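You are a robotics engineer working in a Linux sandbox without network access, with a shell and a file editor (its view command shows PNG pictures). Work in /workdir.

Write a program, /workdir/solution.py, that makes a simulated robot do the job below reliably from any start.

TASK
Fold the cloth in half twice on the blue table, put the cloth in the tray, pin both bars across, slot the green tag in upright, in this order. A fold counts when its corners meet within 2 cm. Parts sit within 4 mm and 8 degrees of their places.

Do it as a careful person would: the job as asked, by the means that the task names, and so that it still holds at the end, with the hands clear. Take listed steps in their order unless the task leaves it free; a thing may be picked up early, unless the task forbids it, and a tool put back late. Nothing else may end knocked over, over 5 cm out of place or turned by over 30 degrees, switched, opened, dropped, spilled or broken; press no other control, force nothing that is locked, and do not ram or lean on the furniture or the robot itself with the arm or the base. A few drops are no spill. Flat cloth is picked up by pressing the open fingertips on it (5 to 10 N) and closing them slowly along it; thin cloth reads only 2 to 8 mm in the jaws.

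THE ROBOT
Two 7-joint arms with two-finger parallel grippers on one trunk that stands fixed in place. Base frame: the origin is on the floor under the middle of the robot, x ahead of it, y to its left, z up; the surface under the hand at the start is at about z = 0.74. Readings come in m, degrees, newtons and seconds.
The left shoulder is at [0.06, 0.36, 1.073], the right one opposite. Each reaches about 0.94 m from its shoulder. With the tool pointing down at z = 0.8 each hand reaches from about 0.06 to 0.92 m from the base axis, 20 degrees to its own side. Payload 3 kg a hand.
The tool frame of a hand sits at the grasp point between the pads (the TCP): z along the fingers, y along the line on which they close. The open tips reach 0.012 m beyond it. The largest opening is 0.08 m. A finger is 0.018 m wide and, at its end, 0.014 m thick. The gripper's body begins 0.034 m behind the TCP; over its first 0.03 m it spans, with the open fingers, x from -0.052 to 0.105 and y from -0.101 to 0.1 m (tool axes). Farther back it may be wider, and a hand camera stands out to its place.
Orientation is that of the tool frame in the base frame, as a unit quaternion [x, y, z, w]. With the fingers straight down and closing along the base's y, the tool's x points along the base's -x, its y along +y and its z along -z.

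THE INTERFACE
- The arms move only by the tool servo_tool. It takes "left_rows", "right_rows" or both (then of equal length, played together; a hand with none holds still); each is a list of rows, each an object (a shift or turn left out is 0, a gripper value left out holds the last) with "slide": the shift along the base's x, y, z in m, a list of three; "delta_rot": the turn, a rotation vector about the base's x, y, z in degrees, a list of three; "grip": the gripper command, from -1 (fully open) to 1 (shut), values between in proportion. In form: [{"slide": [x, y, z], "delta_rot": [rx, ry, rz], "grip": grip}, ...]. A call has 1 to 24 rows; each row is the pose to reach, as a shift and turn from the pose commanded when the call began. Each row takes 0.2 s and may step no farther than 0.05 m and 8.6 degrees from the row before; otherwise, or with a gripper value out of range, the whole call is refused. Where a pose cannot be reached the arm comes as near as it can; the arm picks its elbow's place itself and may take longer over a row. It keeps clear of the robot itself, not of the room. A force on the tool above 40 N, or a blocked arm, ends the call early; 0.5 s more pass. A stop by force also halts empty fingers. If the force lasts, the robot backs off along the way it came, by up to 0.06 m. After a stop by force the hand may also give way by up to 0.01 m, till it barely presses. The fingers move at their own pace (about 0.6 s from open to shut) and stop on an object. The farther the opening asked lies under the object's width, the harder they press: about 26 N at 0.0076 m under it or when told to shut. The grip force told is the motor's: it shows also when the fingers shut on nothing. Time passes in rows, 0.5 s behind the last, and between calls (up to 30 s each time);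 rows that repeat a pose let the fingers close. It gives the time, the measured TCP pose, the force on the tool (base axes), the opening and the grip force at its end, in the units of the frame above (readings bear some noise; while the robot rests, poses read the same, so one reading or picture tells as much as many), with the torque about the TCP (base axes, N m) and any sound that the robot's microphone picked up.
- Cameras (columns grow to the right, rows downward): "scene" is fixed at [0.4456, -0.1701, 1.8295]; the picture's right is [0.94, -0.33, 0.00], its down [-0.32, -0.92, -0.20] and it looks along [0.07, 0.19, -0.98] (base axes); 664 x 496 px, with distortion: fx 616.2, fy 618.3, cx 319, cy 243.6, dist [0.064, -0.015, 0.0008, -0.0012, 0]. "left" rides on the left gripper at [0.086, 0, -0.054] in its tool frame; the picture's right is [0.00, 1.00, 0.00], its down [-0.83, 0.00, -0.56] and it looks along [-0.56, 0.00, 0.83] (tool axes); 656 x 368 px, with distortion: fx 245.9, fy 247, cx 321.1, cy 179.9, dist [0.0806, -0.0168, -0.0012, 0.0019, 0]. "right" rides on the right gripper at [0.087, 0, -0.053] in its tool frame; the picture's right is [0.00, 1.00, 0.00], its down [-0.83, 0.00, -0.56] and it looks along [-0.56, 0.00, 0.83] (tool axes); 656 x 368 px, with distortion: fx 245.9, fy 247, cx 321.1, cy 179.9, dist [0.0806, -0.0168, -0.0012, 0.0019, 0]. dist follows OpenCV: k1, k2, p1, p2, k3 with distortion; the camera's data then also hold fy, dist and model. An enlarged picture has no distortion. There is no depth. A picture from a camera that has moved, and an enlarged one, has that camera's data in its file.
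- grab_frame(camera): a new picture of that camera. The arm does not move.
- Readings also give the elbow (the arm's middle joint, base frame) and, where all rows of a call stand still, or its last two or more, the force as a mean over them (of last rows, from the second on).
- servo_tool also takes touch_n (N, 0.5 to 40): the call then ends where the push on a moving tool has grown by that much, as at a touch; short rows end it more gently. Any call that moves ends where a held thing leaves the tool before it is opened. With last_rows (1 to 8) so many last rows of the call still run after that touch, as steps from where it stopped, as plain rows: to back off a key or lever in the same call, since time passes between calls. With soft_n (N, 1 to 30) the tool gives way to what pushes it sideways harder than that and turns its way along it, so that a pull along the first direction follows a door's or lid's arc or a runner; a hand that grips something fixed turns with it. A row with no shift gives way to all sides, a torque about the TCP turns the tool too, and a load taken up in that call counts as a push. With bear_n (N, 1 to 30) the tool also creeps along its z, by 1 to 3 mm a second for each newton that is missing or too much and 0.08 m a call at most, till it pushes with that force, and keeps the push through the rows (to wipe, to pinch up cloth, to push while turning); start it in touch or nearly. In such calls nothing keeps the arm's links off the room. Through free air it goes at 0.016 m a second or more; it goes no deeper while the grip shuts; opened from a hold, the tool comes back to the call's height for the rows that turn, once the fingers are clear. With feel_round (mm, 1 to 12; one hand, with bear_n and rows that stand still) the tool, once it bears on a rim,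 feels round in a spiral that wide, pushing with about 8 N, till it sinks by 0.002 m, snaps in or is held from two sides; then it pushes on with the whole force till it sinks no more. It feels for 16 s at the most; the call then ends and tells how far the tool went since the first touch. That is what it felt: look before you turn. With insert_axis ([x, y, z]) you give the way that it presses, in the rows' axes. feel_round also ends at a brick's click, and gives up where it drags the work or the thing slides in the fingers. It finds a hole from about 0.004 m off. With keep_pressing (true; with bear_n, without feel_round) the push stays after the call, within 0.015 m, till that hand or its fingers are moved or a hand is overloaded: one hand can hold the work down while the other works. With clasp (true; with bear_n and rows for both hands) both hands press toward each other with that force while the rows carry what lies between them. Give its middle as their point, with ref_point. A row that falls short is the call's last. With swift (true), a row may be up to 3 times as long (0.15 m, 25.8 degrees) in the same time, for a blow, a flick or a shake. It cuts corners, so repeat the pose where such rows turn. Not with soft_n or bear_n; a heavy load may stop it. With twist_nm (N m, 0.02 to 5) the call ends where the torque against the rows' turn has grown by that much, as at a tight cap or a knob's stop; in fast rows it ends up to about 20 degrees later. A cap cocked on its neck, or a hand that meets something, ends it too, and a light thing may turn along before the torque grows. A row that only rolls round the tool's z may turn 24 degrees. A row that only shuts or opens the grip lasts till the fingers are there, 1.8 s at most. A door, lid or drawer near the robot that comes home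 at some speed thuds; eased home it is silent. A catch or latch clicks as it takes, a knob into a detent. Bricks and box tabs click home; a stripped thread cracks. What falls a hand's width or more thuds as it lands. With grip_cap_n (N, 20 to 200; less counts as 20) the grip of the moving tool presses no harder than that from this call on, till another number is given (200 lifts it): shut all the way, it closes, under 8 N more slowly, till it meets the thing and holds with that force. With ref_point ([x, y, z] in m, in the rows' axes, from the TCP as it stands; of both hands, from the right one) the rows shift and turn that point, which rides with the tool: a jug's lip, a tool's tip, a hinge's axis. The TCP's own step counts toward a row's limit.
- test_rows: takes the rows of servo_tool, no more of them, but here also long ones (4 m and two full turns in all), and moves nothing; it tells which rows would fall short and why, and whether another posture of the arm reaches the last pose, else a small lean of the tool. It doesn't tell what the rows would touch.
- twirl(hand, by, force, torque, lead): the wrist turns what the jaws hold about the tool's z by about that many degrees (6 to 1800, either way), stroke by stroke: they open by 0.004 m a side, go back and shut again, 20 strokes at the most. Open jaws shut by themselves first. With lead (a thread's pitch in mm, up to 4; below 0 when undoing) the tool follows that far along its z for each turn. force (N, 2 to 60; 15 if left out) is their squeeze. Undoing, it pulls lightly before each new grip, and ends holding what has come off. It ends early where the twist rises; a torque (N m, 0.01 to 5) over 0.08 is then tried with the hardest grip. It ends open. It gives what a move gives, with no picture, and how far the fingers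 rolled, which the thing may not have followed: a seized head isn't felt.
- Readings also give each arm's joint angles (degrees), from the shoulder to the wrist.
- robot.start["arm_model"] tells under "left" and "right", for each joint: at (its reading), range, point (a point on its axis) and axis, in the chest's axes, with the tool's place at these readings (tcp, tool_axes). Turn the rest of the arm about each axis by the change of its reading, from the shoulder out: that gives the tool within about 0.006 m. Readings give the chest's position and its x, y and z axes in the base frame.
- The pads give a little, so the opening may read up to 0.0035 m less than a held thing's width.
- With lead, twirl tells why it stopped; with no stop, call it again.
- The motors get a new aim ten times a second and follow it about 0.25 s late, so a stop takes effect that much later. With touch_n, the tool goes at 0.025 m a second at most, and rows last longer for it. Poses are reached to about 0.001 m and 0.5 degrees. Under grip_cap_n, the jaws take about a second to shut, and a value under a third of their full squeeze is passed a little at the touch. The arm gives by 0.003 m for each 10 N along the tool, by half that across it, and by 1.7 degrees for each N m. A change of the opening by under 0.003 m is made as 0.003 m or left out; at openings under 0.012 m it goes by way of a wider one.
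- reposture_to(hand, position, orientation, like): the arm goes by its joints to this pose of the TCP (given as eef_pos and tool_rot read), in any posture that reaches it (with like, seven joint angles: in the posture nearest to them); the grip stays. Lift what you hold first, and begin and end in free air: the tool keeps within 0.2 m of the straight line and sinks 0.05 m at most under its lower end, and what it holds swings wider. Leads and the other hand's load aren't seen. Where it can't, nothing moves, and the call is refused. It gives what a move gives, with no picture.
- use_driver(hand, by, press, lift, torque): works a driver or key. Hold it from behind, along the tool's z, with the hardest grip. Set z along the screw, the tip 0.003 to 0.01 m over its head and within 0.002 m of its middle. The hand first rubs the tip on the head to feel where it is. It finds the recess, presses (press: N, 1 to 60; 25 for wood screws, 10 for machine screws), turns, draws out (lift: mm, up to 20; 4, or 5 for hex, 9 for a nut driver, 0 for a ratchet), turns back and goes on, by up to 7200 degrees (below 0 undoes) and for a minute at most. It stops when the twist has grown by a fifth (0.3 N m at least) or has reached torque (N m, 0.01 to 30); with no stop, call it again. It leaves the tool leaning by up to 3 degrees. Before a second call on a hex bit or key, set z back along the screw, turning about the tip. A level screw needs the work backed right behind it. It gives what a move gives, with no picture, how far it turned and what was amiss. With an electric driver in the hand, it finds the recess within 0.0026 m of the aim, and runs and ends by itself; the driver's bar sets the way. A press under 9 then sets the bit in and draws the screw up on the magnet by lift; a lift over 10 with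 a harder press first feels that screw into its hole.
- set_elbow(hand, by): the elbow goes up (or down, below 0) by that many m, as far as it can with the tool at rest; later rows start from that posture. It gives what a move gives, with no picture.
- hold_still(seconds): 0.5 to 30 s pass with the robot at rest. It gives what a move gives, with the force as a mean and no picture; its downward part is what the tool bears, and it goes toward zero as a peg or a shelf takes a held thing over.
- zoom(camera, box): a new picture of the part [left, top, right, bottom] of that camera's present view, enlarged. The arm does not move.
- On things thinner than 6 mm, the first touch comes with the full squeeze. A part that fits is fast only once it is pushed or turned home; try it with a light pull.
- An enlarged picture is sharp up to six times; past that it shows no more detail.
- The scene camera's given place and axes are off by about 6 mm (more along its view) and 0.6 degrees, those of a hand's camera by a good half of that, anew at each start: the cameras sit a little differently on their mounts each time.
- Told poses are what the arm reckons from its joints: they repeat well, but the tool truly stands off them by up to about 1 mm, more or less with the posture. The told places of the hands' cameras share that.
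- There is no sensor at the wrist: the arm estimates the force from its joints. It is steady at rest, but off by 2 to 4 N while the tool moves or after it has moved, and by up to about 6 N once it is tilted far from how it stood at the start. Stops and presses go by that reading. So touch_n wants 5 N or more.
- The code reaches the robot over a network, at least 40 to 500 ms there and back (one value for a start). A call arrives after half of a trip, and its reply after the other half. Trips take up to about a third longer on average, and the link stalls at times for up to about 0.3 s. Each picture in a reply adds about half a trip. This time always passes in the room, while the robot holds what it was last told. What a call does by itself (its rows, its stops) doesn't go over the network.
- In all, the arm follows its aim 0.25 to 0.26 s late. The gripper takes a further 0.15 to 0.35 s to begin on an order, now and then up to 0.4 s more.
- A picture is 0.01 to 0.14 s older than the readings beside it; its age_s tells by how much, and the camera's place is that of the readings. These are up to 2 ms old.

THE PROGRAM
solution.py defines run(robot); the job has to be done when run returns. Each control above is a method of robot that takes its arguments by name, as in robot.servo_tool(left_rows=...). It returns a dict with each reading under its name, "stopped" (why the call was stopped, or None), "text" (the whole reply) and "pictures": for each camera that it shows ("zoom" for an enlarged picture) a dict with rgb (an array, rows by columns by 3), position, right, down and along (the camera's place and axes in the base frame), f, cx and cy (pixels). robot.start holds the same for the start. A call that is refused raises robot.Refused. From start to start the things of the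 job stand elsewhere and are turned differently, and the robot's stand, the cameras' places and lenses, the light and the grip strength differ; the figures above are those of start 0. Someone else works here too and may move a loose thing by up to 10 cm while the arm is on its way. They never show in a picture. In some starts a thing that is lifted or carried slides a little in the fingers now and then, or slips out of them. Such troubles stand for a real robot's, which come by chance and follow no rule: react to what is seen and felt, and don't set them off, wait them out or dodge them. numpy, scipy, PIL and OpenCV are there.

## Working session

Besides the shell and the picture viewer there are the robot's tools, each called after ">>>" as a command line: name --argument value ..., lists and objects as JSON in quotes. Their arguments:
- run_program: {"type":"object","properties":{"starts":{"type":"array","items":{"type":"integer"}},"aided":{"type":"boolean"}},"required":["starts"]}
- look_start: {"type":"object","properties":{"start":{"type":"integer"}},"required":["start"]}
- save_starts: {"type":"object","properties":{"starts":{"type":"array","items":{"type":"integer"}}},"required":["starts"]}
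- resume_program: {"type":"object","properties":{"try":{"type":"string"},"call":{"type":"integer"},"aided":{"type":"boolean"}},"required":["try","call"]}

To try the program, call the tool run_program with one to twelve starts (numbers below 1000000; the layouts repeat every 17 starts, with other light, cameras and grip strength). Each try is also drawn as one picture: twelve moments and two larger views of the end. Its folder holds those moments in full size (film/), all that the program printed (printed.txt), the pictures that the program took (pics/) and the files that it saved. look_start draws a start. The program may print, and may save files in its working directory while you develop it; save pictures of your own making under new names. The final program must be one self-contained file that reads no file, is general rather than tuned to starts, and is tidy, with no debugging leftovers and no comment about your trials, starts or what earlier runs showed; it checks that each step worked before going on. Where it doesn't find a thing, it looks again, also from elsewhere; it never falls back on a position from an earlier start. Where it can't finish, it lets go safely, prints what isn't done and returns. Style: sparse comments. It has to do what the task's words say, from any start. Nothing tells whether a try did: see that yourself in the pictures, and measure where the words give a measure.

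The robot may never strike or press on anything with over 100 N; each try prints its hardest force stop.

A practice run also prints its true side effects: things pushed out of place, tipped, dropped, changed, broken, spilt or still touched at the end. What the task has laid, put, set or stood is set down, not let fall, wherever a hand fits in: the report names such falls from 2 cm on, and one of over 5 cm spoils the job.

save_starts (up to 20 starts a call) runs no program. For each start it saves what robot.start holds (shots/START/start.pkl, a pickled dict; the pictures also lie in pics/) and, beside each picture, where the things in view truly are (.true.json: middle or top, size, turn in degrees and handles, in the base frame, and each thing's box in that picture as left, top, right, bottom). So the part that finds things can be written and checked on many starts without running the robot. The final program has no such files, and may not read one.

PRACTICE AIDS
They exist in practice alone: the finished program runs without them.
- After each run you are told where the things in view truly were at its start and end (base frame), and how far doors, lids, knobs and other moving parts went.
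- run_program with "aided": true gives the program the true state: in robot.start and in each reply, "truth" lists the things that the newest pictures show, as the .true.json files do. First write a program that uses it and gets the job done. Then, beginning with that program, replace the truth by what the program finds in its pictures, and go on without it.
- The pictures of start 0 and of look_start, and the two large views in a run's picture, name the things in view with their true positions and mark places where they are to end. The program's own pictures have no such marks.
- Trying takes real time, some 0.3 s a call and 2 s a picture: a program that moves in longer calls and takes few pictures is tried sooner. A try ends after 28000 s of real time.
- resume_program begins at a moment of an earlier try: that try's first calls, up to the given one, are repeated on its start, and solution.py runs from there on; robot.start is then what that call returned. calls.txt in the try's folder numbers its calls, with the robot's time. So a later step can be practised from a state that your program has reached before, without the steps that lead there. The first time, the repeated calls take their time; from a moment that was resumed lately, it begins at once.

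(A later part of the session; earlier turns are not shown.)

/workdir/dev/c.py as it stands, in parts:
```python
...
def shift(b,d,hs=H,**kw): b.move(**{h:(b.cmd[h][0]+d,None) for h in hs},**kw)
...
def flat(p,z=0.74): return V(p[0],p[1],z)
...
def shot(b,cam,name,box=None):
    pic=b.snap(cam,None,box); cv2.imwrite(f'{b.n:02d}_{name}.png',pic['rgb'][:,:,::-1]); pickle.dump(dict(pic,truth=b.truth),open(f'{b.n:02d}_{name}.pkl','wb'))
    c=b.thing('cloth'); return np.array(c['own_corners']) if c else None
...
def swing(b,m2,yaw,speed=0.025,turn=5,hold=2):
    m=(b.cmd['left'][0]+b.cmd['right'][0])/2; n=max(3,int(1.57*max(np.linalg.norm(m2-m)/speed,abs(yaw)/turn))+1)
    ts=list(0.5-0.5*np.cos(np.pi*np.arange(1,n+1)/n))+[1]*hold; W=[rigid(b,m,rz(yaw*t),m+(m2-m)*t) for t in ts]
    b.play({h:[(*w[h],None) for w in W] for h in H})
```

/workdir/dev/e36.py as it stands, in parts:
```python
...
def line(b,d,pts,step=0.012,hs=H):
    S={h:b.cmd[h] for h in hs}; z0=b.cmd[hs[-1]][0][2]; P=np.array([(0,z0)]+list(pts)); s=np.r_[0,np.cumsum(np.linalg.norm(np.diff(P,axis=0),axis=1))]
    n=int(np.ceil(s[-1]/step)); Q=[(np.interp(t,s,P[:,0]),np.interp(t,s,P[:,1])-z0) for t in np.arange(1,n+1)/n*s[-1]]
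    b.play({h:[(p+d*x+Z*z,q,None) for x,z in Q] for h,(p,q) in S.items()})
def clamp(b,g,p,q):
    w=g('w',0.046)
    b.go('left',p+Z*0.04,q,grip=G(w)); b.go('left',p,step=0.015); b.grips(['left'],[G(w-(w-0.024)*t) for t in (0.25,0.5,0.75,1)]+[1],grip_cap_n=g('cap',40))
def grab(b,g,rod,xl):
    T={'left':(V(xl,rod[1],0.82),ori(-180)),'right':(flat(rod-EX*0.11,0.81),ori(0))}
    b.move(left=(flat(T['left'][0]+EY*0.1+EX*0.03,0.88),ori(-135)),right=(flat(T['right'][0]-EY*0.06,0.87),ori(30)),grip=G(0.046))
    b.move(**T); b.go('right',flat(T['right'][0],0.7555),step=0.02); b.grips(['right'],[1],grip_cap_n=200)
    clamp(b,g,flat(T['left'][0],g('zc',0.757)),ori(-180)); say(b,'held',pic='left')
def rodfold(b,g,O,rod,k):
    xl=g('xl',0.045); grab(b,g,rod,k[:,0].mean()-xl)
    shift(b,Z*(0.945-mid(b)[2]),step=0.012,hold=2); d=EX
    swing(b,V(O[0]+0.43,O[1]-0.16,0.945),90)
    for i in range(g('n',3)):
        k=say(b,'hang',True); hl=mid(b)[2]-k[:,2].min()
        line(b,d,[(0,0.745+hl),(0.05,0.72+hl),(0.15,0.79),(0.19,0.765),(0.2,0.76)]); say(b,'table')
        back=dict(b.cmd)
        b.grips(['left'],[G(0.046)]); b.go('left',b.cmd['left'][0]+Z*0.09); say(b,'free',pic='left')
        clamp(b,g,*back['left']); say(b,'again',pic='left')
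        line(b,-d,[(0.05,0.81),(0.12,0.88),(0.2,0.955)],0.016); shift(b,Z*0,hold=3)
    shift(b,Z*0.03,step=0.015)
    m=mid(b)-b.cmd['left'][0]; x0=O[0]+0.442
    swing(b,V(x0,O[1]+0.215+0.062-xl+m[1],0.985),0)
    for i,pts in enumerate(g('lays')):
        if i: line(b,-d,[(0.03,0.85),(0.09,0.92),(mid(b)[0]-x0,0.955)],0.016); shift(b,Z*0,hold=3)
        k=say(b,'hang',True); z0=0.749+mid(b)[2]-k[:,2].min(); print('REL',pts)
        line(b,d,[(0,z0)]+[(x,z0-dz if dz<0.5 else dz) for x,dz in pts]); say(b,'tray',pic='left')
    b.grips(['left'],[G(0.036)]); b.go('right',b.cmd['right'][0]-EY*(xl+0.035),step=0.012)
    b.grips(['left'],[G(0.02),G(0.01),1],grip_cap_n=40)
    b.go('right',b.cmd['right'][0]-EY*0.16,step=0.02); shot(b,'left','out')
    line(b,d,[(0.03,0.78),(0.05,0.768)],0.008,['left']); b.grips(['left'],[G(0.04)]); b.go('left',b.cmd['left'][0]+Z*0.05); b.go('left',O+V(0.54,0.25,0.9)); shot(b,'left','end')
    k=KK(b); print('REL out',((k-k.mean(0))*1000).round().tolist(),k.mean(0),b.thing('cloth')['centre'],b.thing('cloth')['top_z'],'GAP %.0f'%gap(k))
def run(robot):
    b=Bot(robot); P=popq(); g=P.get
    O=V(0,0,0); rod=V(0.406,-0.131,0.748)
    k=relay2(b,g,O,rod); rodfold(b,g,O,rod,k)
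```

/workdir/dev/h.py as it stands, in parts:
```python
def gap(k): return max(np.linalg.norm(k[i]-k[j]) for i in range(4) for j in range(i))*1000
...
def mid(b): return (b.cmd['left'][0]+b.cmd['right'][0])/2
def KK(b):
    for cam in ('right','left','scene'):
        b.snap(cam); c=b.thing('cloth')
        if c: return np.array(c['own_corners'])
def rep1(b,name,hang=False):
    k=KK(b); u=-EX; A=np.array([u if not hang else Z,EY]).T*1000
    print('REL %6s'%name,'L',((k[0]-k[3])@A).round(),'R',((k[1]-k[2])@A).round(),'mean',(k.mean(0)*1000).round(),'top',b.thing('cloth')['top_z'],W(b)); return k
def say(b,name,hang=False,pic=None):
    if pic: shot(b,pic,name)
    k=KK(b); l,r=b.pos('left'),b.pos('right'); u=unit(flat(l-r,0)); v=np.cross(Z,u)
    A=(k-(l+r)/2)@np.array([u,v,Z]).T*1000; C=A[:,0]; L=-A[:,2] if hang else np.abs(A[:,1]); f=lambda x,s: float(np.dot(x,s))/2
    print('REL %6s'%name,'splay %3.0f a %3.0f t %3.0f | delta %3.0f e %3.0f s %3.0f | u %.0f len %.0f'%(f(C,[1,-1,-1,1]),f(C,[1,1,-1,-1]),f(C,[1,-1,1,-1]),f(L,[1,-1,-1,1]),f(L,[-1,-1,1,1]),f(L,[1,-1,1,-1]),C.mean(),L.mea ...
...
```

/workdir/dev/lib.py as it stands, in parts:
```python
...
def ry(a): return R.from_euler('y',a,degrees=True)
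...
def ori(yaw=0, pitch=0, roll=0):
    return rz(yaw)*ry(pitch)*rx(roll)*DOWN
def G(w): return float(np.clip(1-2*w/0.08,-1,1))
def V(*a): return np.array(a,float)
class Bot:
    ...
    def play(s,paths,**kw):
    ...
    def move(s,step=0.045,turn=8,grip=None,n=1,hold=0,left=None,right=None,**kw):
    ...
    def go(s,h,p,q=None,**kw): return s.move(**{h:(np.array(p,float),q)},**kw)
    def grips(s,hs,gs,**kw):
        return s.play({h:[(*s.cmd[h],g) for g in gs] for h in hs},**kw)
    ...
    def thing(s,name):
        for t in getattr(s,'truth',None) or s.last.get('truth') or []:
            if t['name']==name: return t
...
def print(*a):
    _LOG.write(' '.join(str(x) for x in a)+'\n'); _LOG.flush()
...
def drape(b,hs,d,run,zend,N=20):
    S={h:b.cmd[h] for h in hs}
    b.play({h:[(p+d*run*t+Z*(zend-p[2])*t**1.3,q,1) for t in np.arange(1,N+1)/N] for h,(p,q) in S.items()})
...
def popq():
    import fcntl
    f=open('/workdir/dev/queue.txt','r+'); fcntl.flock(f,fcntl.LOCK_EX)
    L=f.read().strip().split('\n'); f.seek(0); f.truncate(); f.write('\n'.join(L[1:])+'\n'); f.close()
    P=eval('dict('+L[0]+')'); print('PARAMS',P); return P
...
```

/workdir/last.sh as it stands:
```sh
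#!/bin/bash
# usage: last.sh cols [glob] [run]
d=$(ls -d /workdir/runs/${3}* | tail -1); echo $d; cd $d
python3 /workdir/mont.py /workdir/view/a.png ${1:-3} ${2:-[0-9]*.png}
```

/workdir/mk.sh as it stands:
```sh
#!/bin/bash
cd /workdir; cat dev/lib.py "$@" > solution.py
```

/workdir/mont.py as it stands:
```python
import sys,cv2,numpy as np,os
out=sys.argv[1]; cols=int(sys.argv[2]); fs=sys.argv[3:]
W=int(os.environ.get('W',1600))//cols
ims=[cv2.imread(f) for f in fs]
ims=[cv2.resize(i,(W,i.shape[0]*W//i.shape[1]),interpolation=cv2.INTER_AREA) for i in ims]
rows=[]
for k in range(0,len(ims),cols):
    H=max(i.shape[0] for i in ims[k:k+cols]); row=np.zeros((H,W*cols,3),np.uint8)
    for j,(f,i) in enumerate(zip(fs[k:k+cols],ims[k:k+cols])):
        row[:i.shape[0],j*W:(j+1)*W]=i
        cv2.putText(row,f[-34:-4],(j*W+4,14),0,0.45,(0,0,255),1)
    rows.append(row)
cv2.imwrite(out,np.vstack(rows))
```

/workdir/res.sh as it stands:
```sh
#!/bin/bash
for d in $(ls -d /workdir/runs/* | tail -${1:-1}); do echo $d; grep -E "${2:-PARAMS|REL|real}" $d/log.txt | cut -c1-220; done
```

>>> resume_program --try "051_start0" --call 35 --aided true

```text
start 0: the program ran to its end; ended at 217 s after 85 calls; force stops 0; side effects: ks bar is still touched; picture: runs/055_start0/film.png
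truly, at the start (base frame, m): cloth middle [0.53, -0.129, 0.741], its own corners [[0.395, 0.058, 0.741], [0.396, -0.302, 0.742], [0.656, -0.311, 0.741], [0.655, 0.049, 0.741]], 100% lying open; blue table top [0.649, 0.315, 0.74], turned -90.0 degrees; tray top [0.545, 0.215, 0.744], turned -90.0 degrees; keeper bar middle [0.703, -0.179, 0.748], turned -86.0 degrees; keeper bar middle [0.805, -0.166, 0.748], turned -99.0 degrees; green tag middle [0.705, 0.03, 0.78], turned -90.0 degrees; tray middle [0.539, 0.215, 0.767], turned -90.0 degrees; leaflet middle [0.843, 0.325, 0.873], turned -90.0 degrees; swatch pad middle [0.6, 0.415, 0.752], turned -180.0 degrees; binding roll middle [0.46, 0.415, 0.756], turned 90.0 degrees; red tag middle [0.765, 0.03, 0.78], turned -90.0 degrees; brown mailer right inner wall middle [0.52, 0.514, 0.741], turned to 0.0 degrees (shut 90.0, open 0.0); brown mailer right wall top middle [0.52, 0.545, 0.741], turned to 0.0 degrees (shut 90.0, open 0.0); brown mailer right back ear middle [0.612, 0.582, 0.741], turned to 0.0 degrees (shut 90.0, open 0.0); brown mailer right outer wall middle [0.52, 0.578, 0.741], turned to 0.0 degrees (shut 90.0, open 0.0)
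truly, at the end (base frame, m): cloth middle [0.577, 0.218, 0.752], its own corners [[0.514, 0.28, 0.749], [0.479, 0.28, 0.747], [0.472, 0.277, 0.745], [0.527, 0.275, 0.75]], 28% lying open; blue table top [0.649, 0.315, 0.74], turned -90.0 degrees; tray top [0.545, 0.215, 0.744], turned -90.0 degrees; keeper bar middle [0.572, -0.071, 0.784], turned -90.0 degrees; keeper bar middle [0.805, -0.166, 0.748], turned -99.0 degrees; green tag middle [0.705, 0.03, 0.78], turned -90.0 degrees; tray middle [0.539, 0.215, 0.767], turned -90.0 degrees; red tag middle [0.765, 0.03, 0.78], turned -90.0 degrees; leaflet middle [0.843, 0.325, 0.873], turned -90.0 degrees; label roll middle [0.89, -0.205, 0.76], turned 90.0 degrees; label roll middle [0.898, -0.13, 0.76], turned 90.0 degrees; label roll middle [0.898, -0.28, 0.76], turned 90.0 degrees; label roll middle [0.89, -0.055, 0.76], turned 90.0 degrees; brown mailer right outer wall middle [0.52, 0.578, 0.741], turned to 0.0 degrees (shut 90.0, open 0.0); brown mailer right front ear middle [0.428, 0.582, 0.741], turned to -0.0 degrees (shut 90.0, open 0.0)
truly, parts that move: brown mailer right inner wall turns from 90 (shut) to 0 (open) degrees: 0 at the start, 0 to 0 on the way, 0 at the end; brown mailer right wall top turns from 90 (shut) to 0 (open) degrees: 0 at the start, 0 to 0 on the way, 0 at the end; brown mailer right back ear turns from 90 (shut) to 0 (open) degrees: 0 at the start, 0 to 0 on the way, 0 at the end; brown mailer right outer wall turns from 90 (shut) to 0 (open) degrees: 0 at the start, 0 to 0 on the way, 0 at the end; brown mailer right front ear turns from 90 (shut) to 0 (open) degrees: -0 at the start, -0 to -0 on the way, -0 at the end
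```

```bash
cd /workdir; ./res.sh 1 "PARAMS|REL|>>|JOINTS"; ./last.sh 3
```

```text
/workdir/runs/055_start0
PARAMS {'dy': -0.009, 'lays': [[(0.05, 0.025), (0.13, 0.792)], [(0.04, 0.025), (0.13, 0.792)]]}
REL  hang1 L [-3. 13.] R [-3. 11.] mean [ 560. -139.  761.] top 0.889 w 2.5 2.3
REL   over L [ 0. 11.] R [ 2. 10.] mean [ 515. -140.  742.] top 0.771 w 39.5 40.3
REL   held splay   2 a   0 t   1 | delta -24 e  -1 s  14 | u 137 len 151 GAP 316 w 26.6 21.7 top 0.782
REL   hang splay -10 a  -1 t   5 | delta -22 e  -2 s  11 | u 129 len 162 flare 39 w 25.5 21.7 top 0.955
REL  table splay  -2 a  -0 t   6 | delta   0 e  -2 s   2 | u 141 len 131 GAP 10 w 25.5 21.9 top 0.775
REL   free splay  -3 a  -0 t   7 | delta   1 e  -2 s   2 | u 140 len 132 GAP 11 w 45.6 21.7 top 0.776
REL  again splay  -4 a  -1 t   6 | delta  -6 e  -7 s   8 | u 141 len 128 GAP 18 w 25.3 21.7 top 0.778
REL   hang splay  -4 a   1 t   0 | delta -65 e  -3 s  14 | u 131 len 163 flare 49 w 25.3 21.7 top 0.967
REL  table splay  -3 a  -0 t   1 | delta -27 e  -6 s   9 | u 134 len 138 GAP 37 w 25.1 21.7 top 0.777
REL   free splay  -2 a  -0 t   2 | delta -28 e  -7 s  10 | u 134 len 139 GAP 38 w 46.4 21.7 top 0.775
REL  again splay   1 a   2 t   3 | delta -41 e  -7 s  10 | u 136 len 131 GAP 51 w 26.4 21.7 top 0.778
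REL   hang splay  -6 a   5 t  -1 | delta -79 e  -2 s  16 | u 132 len 161 flare 43 w 25.6 21.7 top 0.967
REL  table splay   0 a   2 t   2 | delta -39 e  -7 s   9 | u 136 len 128 GAP 48 w 25.3 21.7 top 0.778
REL   free splay  -0 a   2 t   2 | delta -37 e  -8 s   9 | u 134 len 129 GAP 46 w 46.2 21.7 top 0.776
REL  again splay   1 a   1 t   2 | delta -38 e  -7 s   9 | u 135 len 129 GAP 47 w 25.3 21.7 top 0.776
REL   hang splay  -3 a   4 t  -2 | delta -96 e  -4 s  17 | u 133 len 162 flare 43 w 25.3 21.7 top 0.995
REL [(0.05, 0.025), (0.13, 0.792)]
REL   tray splay  -3 a   4 t   1 | delta -42 e  -1 s   6 | u 132 len 81 GAP 49 w 25.3 21.7 top 0.81
REL   hang splay  -2 a   2 t  -0 | delta -94 e  -6 s  14 | u 132 len 160 flare 45 w 25.3 21.7 top 0.966
REL [(0.04, 0.025), (0.13, 0.792)]
REL   tray splay  -1 a   1 t   3 | delta -38 e  -8 s   3 | u 130 len 84 GAP 46 w 25.3 21.7 top 0.808
REL out [[16.0, 2.0, 1.0], [-19.0, 2.0, -1.0], [-26.0, -1.0, -3.0], [29.0, -3.0, 2.0]] [0.498  0.278  0.7478] [0.577, 0.218, 0.752] 0.787 GAP 55
/workdir/runs/055_start0
```

View /workdir/view/a.png

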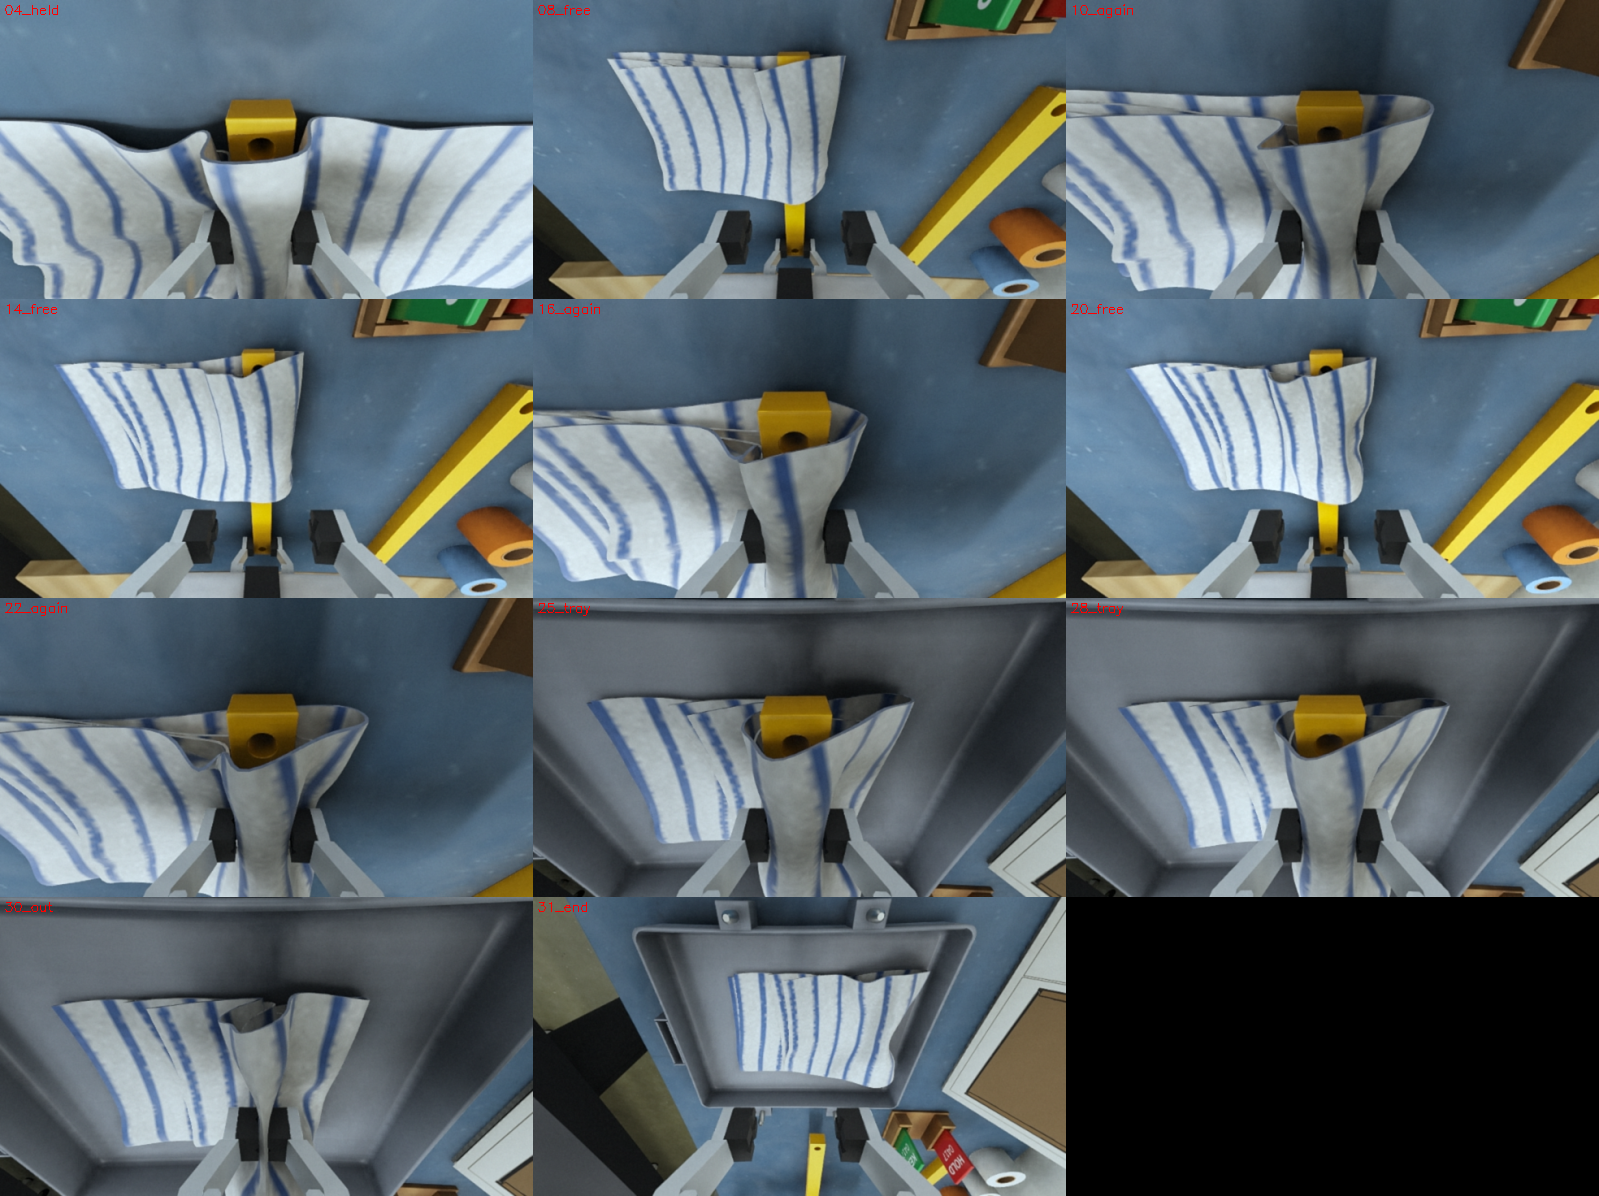

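```bash
cd /workdir; python3 - <<'E'
s=open('dev/e36.py').read()
i=s.index('def rodfold')
s=s[:i]+'''def rodfold(b,g,O,rod,k):
    xl=g('xl',0.045); grab(b,g,rod,k[:,0].mean()-xl)
    shift(b,Z*(0.945-mid(b)[2]),step=0.012,hold=2); d=EX
    swing(b,V(O[0]+0.40,O[1]-0.16,0.945),90); home=dict(b.cmd)
    for roll,push,fw in g('ups'):
        k=say(b,'hang',True); hl=mid(b)[2]-k[:,2].min()
        line(b,d,[(0,0.745+hl),(0.05,0.72+hl),(0.14,0.79),(0.17,0.768),(0.18,0.763)]); say(b,'table')
        b.grips(['left'],[G(0.046)]); b.go('left',b.cmd['left'][0]+Z*0.12); print('REL',roll,push,fw)
        p,q=b.cmd['right']; b.go('right',p+d*push,ry(roll)*q,step=0.006,turn=5); say(b,'pushed',pic='left')
        b.go('left',home['left'][0]+V(0.1,0.03,0.05))
        line(b,d,[(fw,0.79),(fw-0.04,0.85),(fw-0.1,0.92),(fw-0.14,0.945)],0.012,['right'])
        b.move(right=home['right'],left=(home['left'][0]+Z*0.05,None),step=0.015,turn=5); say(b,'hang0',True)
        clamp(b,g,*home['left']); shot(b,'left','clamped')
    say(b,'hang',True)
'''+s[s.index('def run(robot)'):]
open('dev/e37.py','w').write(s)
E
./mk.sh dev/c.py dev/h.py dev/e37.py; echo "dy=-0.009,ups=[(25,0.035,0.0),(25,0.035,0.0),(25,0.035,0.02),(0,0.035,0.02)]" > dev/queue.txt
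```

```text
(no output)
```

>>> resume_program --try "055_start0" --call 35 --aided true

```text
start 0: the program ran to its end; ended at 213 s after 84 calls; force stops 0; side effects: ks bar is still touched; ticking is still touched; picture: runs/056_start0/film.png
truly, at the start (base frame, m): cloth middle [0.53, -0.129, 0.741], its own corners [[0.395, 0.058, 0.741], [0.396, -0.302, 0.742], [0.656, -0.311, 0.741], [0.655, 0.049, 0.741]], 100% lying open; blue table top [0.649, 0.315, 0.74], turned -90.0 degrees; tray top [0.545, 0.215, 0.744], turned -90.0 degrees; keeper bar middle [0.703, -0.179, 0.748], turned -86.0 degrees; keeper bar middle [0.805, -0.166, 0.748], turned -99.0 degrees; green tag middle [0.705, 0.03, 0.78], turned -90.0 degrees; tray middle [0.539, 0.215, 0.767], turned -90.0 degrees; leaflet middle [0.843, 0.325, 0.873], turned -90.0 degrees; swatch pad middle [0.6, 0.415, 0.752], turned -180.0 degrees; binding roll middle [0.46, 0.415, 0.756], turned 90.0 degrees; red tag middle [0.765, 0.03, 0.78], turned -90.0 degrees; brown mailer right inner wall middle [0.52, 0.514, 0.741], turned to 0.0 degrees (shut 90.0, open 0.0); brown mailer right wall top middle [0.52, 0.545, 0.741], turned to 0.0 degrees (shut 90.0, open 0.0); brown mailer right back ear middle [0.612, 0.582, 0.741], turned to 0.0 degrees (shut 90.0, open 0.0); brown mailer right outer wall middle [0.52, 0.578, 0.741], turned to 0.0 degrees (shut 90.0, open 0.0)
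truly, at the end (base frame, m): cloth middle [0.401, -0.065, 0.863], its own corners [[0.368, -0.016, 0.802], [0.414, -0.012, 0.748], [0.417, -0.005, 0.745], [0.367, -0.017, 0.815]], 10% lying open; blue table top [0.649, 0.315, 0.74], turned -90.0 degrees; tray top [0.545, 0.215, 0.744], turned -90.0 degrees; keeper bar middle [0.401, -0.137, 0.934], turned -90.0 degrees; keeper bar middle [0.805, -0.166, 0.748], turned -99.0 degrees; green tag middle [0.705, 0.03, 0.78], turned -90.0 degrees; tray middle [0.539, 0.215, 0.767], turned -90.0 degrees; red tag middle [0.765, 0.03, 0.78], turned -90.0 degrees
truly, parts that move: brown mailer right inner wall turns from 90 (shut) to 0 (open) degrees: 0 at the start, 0 to 0 on the way, 0 at the end; brown mailer right wall top turns from 90 (shut) to 0 (open) degrees: 0 at the start, 0 to 0 on the way, 0 at the end; brown mailer right back ear turns from 90 (shut) to 0 (open) degrees: 0 at the start, 0 to 0 on the way, 0 at the end; brown mailer right outer wall turns from 90 (shut) to 0 (open) degrees: 0 at the start, 0 to 0 on the way, 0 at the end
```

```bash
cd /workdir; ./res.sh 1 "PARAMS|REL|>>|JOINTS"; ./last.sh 3
```

```text
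/workdir/runs/056_start0
PARAMS {'dy': -0.009, 'ups': [(25, 0.035, 0.0), (25, 0.035, 0.0), (25, 0.035, 0.02), (0, 0.035, 0.02)]}
REL  hang1 L [-3. 13.] R [-3. 11.] mean [ 560. -139.  761.] top 0.889 w 2.5 2.3
REL   over L [-1. 11.] R [ 2. 10.] mean [ 515. -140.  742.] top 0.771 w 39.5 40.3
REL   held splay   2 a  -1 t   0 | delta  -9 e  -0 s  12 | u 138 len 158 GAP 328 w 25.3 21.7 top 0.778
REL   hang splay   4 a  -4 t  -1 | delta -13 e  -6 s  14 | u 132 len 161 flare 49 w 25.3 21.7 top 0.957
REL  table splay  10 a  -5 t   2 | delta  14 e -10 s   7 | u 141 len 129 GAP 25 w 25.3 21.7 top 0.779
REL 25 0.035 0.0
REL pushed splay   6 a  -3 t   3 | delta   5 e  -9 s   7 | u 158 len 105 GAP 16 w 46.2 21.7 top 0.775
REL  hang0 splay   4 a  -2 t  -2 | delta -41 e  -5 s  14 | u 133 len 188 flare 45 w 46.2 21.7 top 0.955
REL   hang splay   2 a  -2 t  -2 | delta -42 e  -4 s  14 | u 135 len 164 flare 50 w 25.3 21.7 top 0.955
REL  table splay   6 a  -3 t   0 | delta  -7 e  -9 s   5 | u 141 len 130 GAP 18 w 25.3 21.7 top 0.778
REL 25 0.035 0.0
REL pushed splay   3 a  -0 t   1 | delta  -7 e  -8 s   5 | u 161 len 106 GAP 16 w 46.2 21.7 top 0.776
REL  hang0 splay  -6 a  -2 t   3 | delta -35 e  -5 s   8 | u 139 len 190 flare 46 w 46.2 21.7 top 0.955
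REL   hang splay -11 a  -2 t   4 | delta -33 e  -5 s   8 | u 141 len 164 flare 42 w 25.5 21.7 top 0.956
REL  table splay  -9 a  -1 t   6 | delta  -9 e  -2 s  -1 | u 144 len 130 GAP 18 w 25.3 21.7 top 0.78
REL 25 0.035 0.02
REL pushed splay -10 a  -0 t   5 | delta  -8 e  -2 s  -1 | u 167 len 105 GAP 18 w 46.2 21.7 top 0.777
REL  hang0 splay  -8 a  -3 t   4 | delta -34 e  -4 s   7 | u 147 len 191 flare 39 w 46.2 21.7 top 0.954
REL   hang splay  -8 a  -4 t   3 | delta -34 e  -5 s   8 | u 147 len 167 flare 42 w 25.3 21.7 top 0.954
REL  table splay  -8 a  -0 t   7 | delta  -8 e   1 s  -2 | u 146 len 131 GAP 17 w 25.1 21.7 top 0.776
REL 0 0.035 0.02
REL pushed splay  -9 a  -1 t   5 | delta  -8 e  -1 s  -1 | u 170 len 98 GAP 16 w 46.2 21.7 top 0.776
REL  hang0 splay  -7 a  -2 t   4 | delta -61 e  -4 s   7 | u 147 len 193 flare 42 w 46.2 21.7 top 0.953
REL   hang splay  -8 a  -3 t   4 | delta -62 e  -5 s   8 | u 148 len 168 flare 49 w 25.3 21.7 top 0.953
/workdir/runs/056_start0
```

View /workdir/view/a.png

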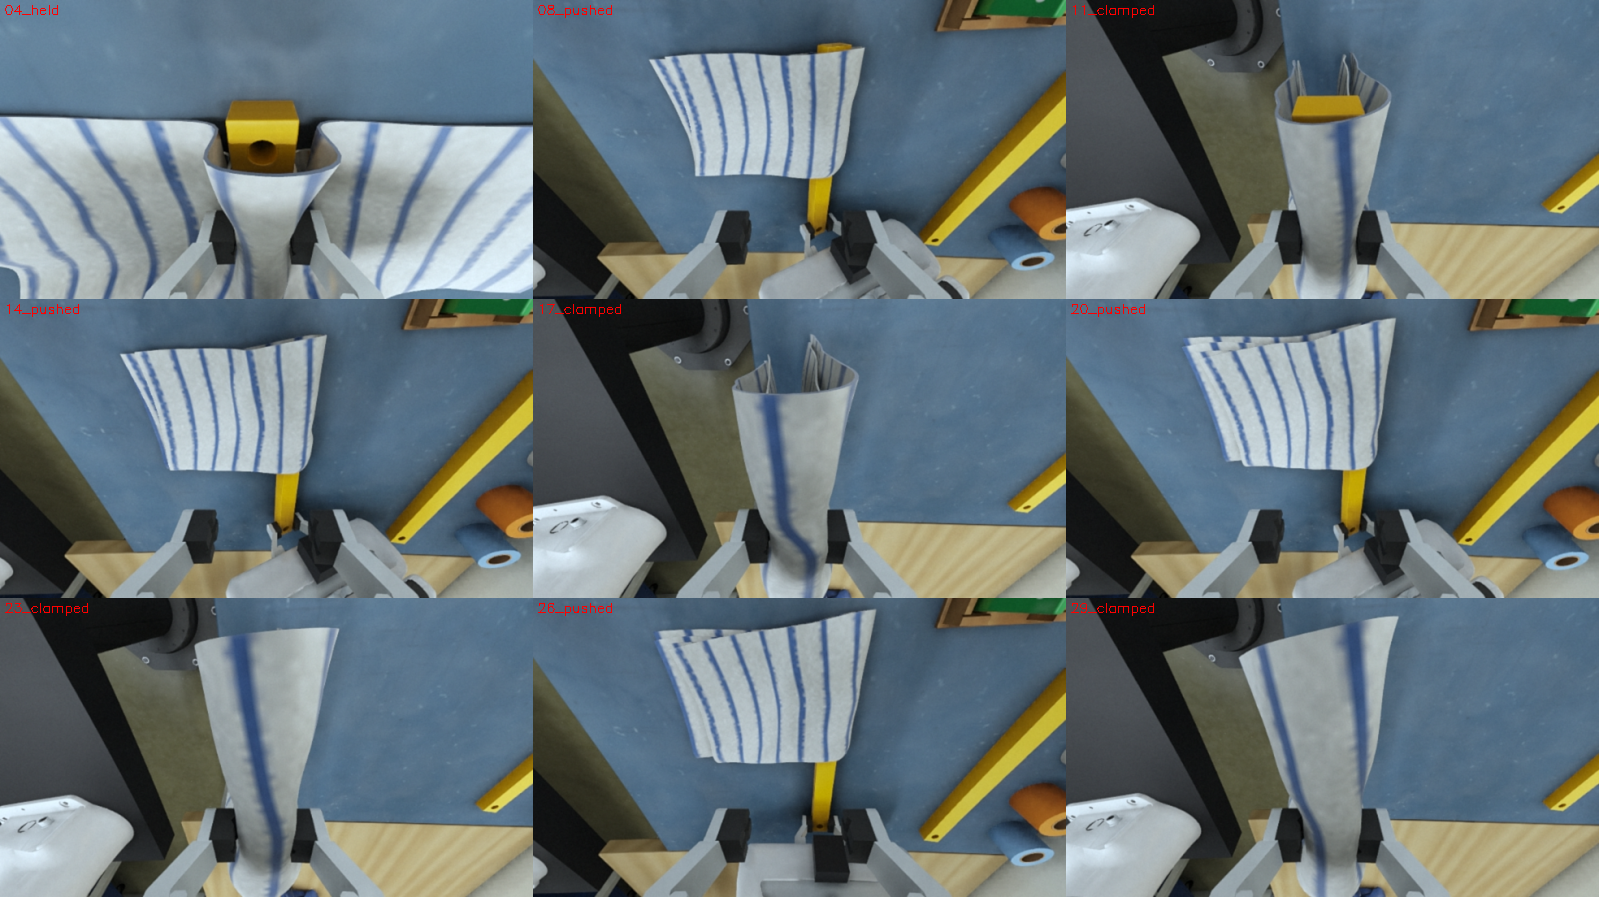

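```bash
cd /workdir; cat > dev/e38.py <<'E'
def relay2(b,g,O,rod):
    k=KK(b)
    y=rod[1]+g('dy',-0.008)+mid(b)[1]-k[:,1].mean()
    swing(b,V(O[0]+0.545,y,0.885),g('dyaw',0),speed=0.02); rep1(b,'hang1',True)
    drape(b,H,-EX,0.15,0.762)
    b.grips(H,[G(0.04)]*2); shift(b,Z*0.1,step=0.025); k=rep1(b,'over'); return k
def line(b,d,pts,step=0.012,hs=H):
    S={h:b.cmd[h] for h in hs}; z0=b.cmd[hs[-1]][0][2]; P=np.array([(0,z0)]+list(pts)); s=np.r_[0,np.cumsum(np.linalg.norm(np.diff(P,axis=0),axis=1))]
    n=int(np.ceil(s[-1]/step)); Q=[(np.interp(t,s,P[:,0]),np.interp(t,s,P[:,1])-z0) for t in np.arange(1,n+1)/n*s[-1]]
    b.play({h:[(p+d*x+Z*z,q,None) for x,z in Q] for h,(p,q) in S.items()})
def clamp(b,g,p,q):
    b.go('left',p+Z*0.05,q,grip=G(0.055)); b.go('left',p,step=0.02); b.grips(['left'],[G(0.04),G(0.032),G(0.028),1],grip_cap_n=g('cap',40))
def lay(b,k,floor,pts):
    z0=floor+0.005+mid(b)[2]-k[:,2].min()
    line(b,EX,[(0,z0)]+[(x,z0-dz if dz<0.5 else dz) for x,dz in pts])
def rodfold(b,g,O,rod,k):
    xl=g('xl',0.045); p=flat(rod-EX*0.08,0.7555); span=k[:,0].mean()-xl-p[0]; d=EX; print('REL span',span)
    b.move(left=(V(p[0]+span+0.05,rod[1]+0.12,1.0),ori(-135)),right=(flat(p-EY*0.06,0.87),ori(30)),grip=G(0.046))
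    b.move(left=(V(p[0]+span+0.02,rod[1]+0.03,1.02),ori(-180)),right=(p+Z*0.05,ori(0))); b.go('right',p,step=0.02); b.grips(['right'],[1],grip_cap_n=200)
    b.go('right',flat(p,0.955),step=0.012)
    clamp(b,g,flat(p+EX*span,0.953),ori(-180)); say(b,'hang',True,'left')
    swing(b,V(O[0]+0.40,O[1]-0.16,0.954),90); home=dict(b.cmd)
    k=say(b,'hang',True)
    lay(b,k,0.74,[(0.05,0.025),(0.14,0.79),(0.17,0.768),(0.18,0.764)]); say(b,'table')
    b.grips(['left'],[G(0.046)]); b.go('left',b.cmd['left'][0]+Z*0.12)
    p,q=b.cmd['right']; b.go('right',p+d*0.035,ry(g('roll',30))*q,step=0.006,turn=5); say(b,'pushed',pic='left')
    b.go('left',home['left'][0]+V(0.1,0.03,0.08))
    line(b,d,[(0.01,0.79),(-0.03,0.85),(-0.09,0.92),(-0.13,0.955)],0.012,['right'])
    T={h:(p+V(0.047,0,0.03),q) for h,(p,q) in home.items()}
    b.move(right=T['right'],left=(T['left'][0]+Z*0.05,None),step=0.015,turn=5)
    clamp(b,g,*T['left'])
    m=mid(b)-b.cmd['left'][0]; x0=O[0]+0.442
    swing(b,V(x0,O[1]+0.215+0.062-xl+m[1],0.985),0)
    for i,pts in enumerate(g('lays')):
        if i: line(b,-d,[(0.02,0.85),(0.08,0.92),(mid(b)[0]-x0,0.955)],0.016); shift(b,Z*0,hold=3)
        k=say(b,'hang',True); print('REL',pts)
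        lay(b,k,0.744,pts); say(b,'tray',pic='left')
    b.grips(['left'],[G(0.036)]); b.go('right',b.cmd['right'][0]-EY*(0.205-span+0.02),step=0.012)
    b.grips(['left'],[G(0.02),G(0.01),1],grip_cap_n=40)
    b.go('right',b.cmd['right'][0]-EY*0.13,step=0.02); shot(b,'left','out'); k=KK(b); print('REL pulled GAP %.0f'%gap(k))
    line(b,d,[(0.025,0.787),(0.04,0.768)],0.008,['left']); b.grips(['left'],[G(0.04)]); b.go('left',b.cmd['left'][0]+Z*0.05); b.go('left',O+V(0.54,0.25,0.9)); shot(b,'left','end')
    k=KK(b); print('REL out',((k-k.mean(0))*1000).round().tolist(),k.mean(0),b.thing('cloth')['centre'],b.thing('cloth')['top_z'],'GAP %.0f'%gap(k))
def run(robot):
    b=Bot(robot); P=popq(); g=P.get
    O=V(0,0,0); rod=V(0.406,-0.131,0.748)
    k=relay2(b,g,O,rod); rodfold(b,g,O,rod,k)
E
./mk.sh dev/c.py dev/h.py dev/e38.py; echo "dy=-0.007,lays=[[(0.04,0.025),(0.13,0.812)],[(0.06,0.025),(0.145,0.812)],[(0.05,0.025),(0.135,0.812)]]" > dev/queue.txt
```

```text
(no output)
```

>>> resume_program --try "051_start0" --call 35 --aided true

```text
start 0: the program ran to its end; ended at 201 s after 65 calls; force stops 0; side effects: none; picture: runs/057_start0/film.png
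truly, at the start (base frame, m): cloth middle [0.53, -0.129, 0.741], its own corners [[0.395, 0.058, 0.741], [0.396, -0.302, 0.742], [0.656, -0.311, 0.741], [0.655, 0.049, 0.741]], 100% lying open; blue table top [0.649, 0.315, 0.74], turned -90.0 degrees; tray top [0.545, 0.215, 0.744], turned -90.0 degrees; keeper bar middle [0.703, -0.179, 0.748], turned -86.0 degrees; keeper bar middle [0.805, -0.166, 0.748], turned -99.0 degrees; green tag middle [0.705, 0.03, 0.78], turned -90.0 degrees; tray middle [0.539, 0.215, 0.767], turned -90.0 degrees; leaflet middle [0.843, 0.325, 0.873], turned -90.0 degrees; swatch pad middle [0.6, 0.415, 0.752], turned -180.0 degrees; binding roll middle [0.46, 0.415, 0.756], turned 90.0 degrees; red tag middle [0.765, 0.03, 0.78], turned -90.0 degrees; brown mailer right inner wall middle [0.52, 0.514, 0.741], turned to 0.0 degrees (shut 90.0, open 0.0); brown mailer right wall top middle [0.52, 0.545, 0.741], turned to 0.0 degrees (shut 90.0, open 0.0); brown mailer right back ear middle [0.612, 0.582, 0.741], turned to 0.0 degrees (shut 90.0, open 0.0); brown mailer right outer wall middle [0.52, 0.578, 0.741], turned to 0.0 degrees (shut 90.0, open 0.0)
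truly, at the end (base frame, m): cloth middle [0.579, -0.102, 0.687], its own corners [[0.556, -0.039, 0.595], [0.6, -0.056, 0.598], [0.612, -0.046, 0.596], [0.547, -0.035, 0.614]], 11% lying open; blue table top [0.649, 0.315, 0.74], turned -90.0 degrees; tray top [0.545, 0.215, 0.744], turned -90.0 degrees; keeper bar middle [0.574, -0.156, 0.754], turned -89.0 degrees; keeper bar middle [0.805, -0.166, 0.748], turned -99.0 degrees; green tag middle [0.705, 0.03, 0.78], turned -90.0 degrees; tray middle [0.539, 0.215, 0.767], turned -90.0 degrees; binding roll middle [0.46, 0.415, 0.756], turned 90.0 degrees; red tag middle [0.765, 0.03, 0.78], turned -90.0 degrees; leaflet middle [0.843, 0.325, 0.873], turned -90.0 degrees; label roll middle [0.89, -0.055, 0.76], turned 90.0 degrees; label roll middle [0.898, -0.13, 0.76], turned 90.0 degrees; label roll middle [0.89, -0.205, 0.76], turned 90.0 degrees; label roll middle [0.898, -0.28, 0.76], turned 90.0 degrees; brown mailer right front ear middle [0.428, 0.582, 0.741], turned to -0.0 degrees (shut 90.0, open 0.0)
truly, parts that move: brown mailer right inner wall turns from 90 (shut) to 0 (open) degrees: 0 at the start, 0 to 0 on the way, 0 at the end; brown mailer right wall top turns from 90 (shut) to 0 (open) degrees: 0 at the start, 0 to 0 on the way, 0 at the end; brown mailer right back ear turns from 90 (shut) to 0 (open) degrees: 0 at the start, 0 to 0 on the way, 0 at the end; brown mailer right outer wall turns from 90 (shut) to 0 (open) degrees: 0 at the start, 0 to 0 on the way, 0 at the end; brown mailer right front ear turns from 90 (shut) to 0 (open) degrees: -0 at the start, -0 to -0 on the way, -0 at the end
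```

```bash
cd /workdir; ./res.sh 1 "PARAMS|REL|>>|JOINTS"; ./last.sh 3
```

```text
/workdir/runs/057_start0
PARAMS {'dy': -0.007, 'lays': [[(0.04, 0.025), (0.13, 0.812)], [(0.06, 0.025), (0.145, 0.812)], [(0.05, 0.025), (0.135, 0.812)]]}
REL  hang1 L [-3. 13.] R [-4. 11.] mean [ 549. -137.  761.] top 0.888 w 2.5 2.3
REL   over L [-2. 10.] R [ 2. 10.] mean [ 505. -138.  742.] top 0.771 w 39.5 40.3
REL span 0.134
   >> ['right hand out of reach, approached as far as the arm can: row 14 (row 14: the arm would meet the other arm; short by 0.009 m and 0.0 degrees)']
REL   hang splay  16 a  -7 t   3 | delta  -8 e  -6 s  10 | u 114 len 185 flare 45 w 0.0 21.5 top 0.919
REL   hang splay  16 a  -7 t   3 | delta  -8 e  -6 s  11 | u 114 len 185 flare 45 w 0.0 21.5 top 0.941
REL  table splay  16 a  -6 t   3 | delta   0 e   7 s  -1 | u 113 len 23 GAP 57 w 0.0 21.5 top 0.772
   >> ['left hand out of reach, approached as far as the arm can: row 1 (row 1: the arm would meet the other arm; short by 0.014 m and 0.0 degrees)']
REL pushed splay  24 a  -7 t   1 | delta -18 e  11 s   3 | u 116 len 26 GAP 69 w 46.2 22.4 top 0.771
REL   hang splay  14 a  -7 t   3 | delta  -8 e  -8 s  10 | u -209 len 384 flare 55 w 0.0 0.0 top 0.771
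REL [(0.04, 0.025), (0.13, 0.812)]
REL   tray splay  14 a  -7 t   3 | delta -15 e  10 s   1 | u -209 len 27 GAP 68 w 0.0 0.0 top 0.771
REL   hang splay  14 a  -7 t   3 | delta  -8 e  -9 s  11 | u -209 len 375 flare 54 w 0.0 0.0 top 0.771
REL [(0.06, 0.025), (0.145, 0.812)]
REL   tray splay  14 a  -7 t   3 | delta  15 e  10 s   1 | u -209 len 27 GAP 68 w 0.0 0.0 top 0.771
REL   hang splay  14 a  -7 t   3 | delta  -8 e  -8 s  10 | u -209 len 375 flare 55 w 0.0 0.0 top 0.771
REL [(0.05, 0.025), (0.135, 0.812)]
REL   tray splay  14 a  -7 t   3 | delta  -5 e  10 s   1 | u -209 len 27 GAP 68 w 0.0 0.0 top 0.771
REL pulled GAP 68
REL out [[-23.0, 5.0, -6.0], [21.0, -12.0, -3.0], [33.0, -2.0, -5.0], [-32.0, 9.0, 13.0]] [ 0.5788 -0.044   0.6008] [0.579, -0.102, 0.687] 0.771 GAP 68
/workdir/runs/057_start0
```

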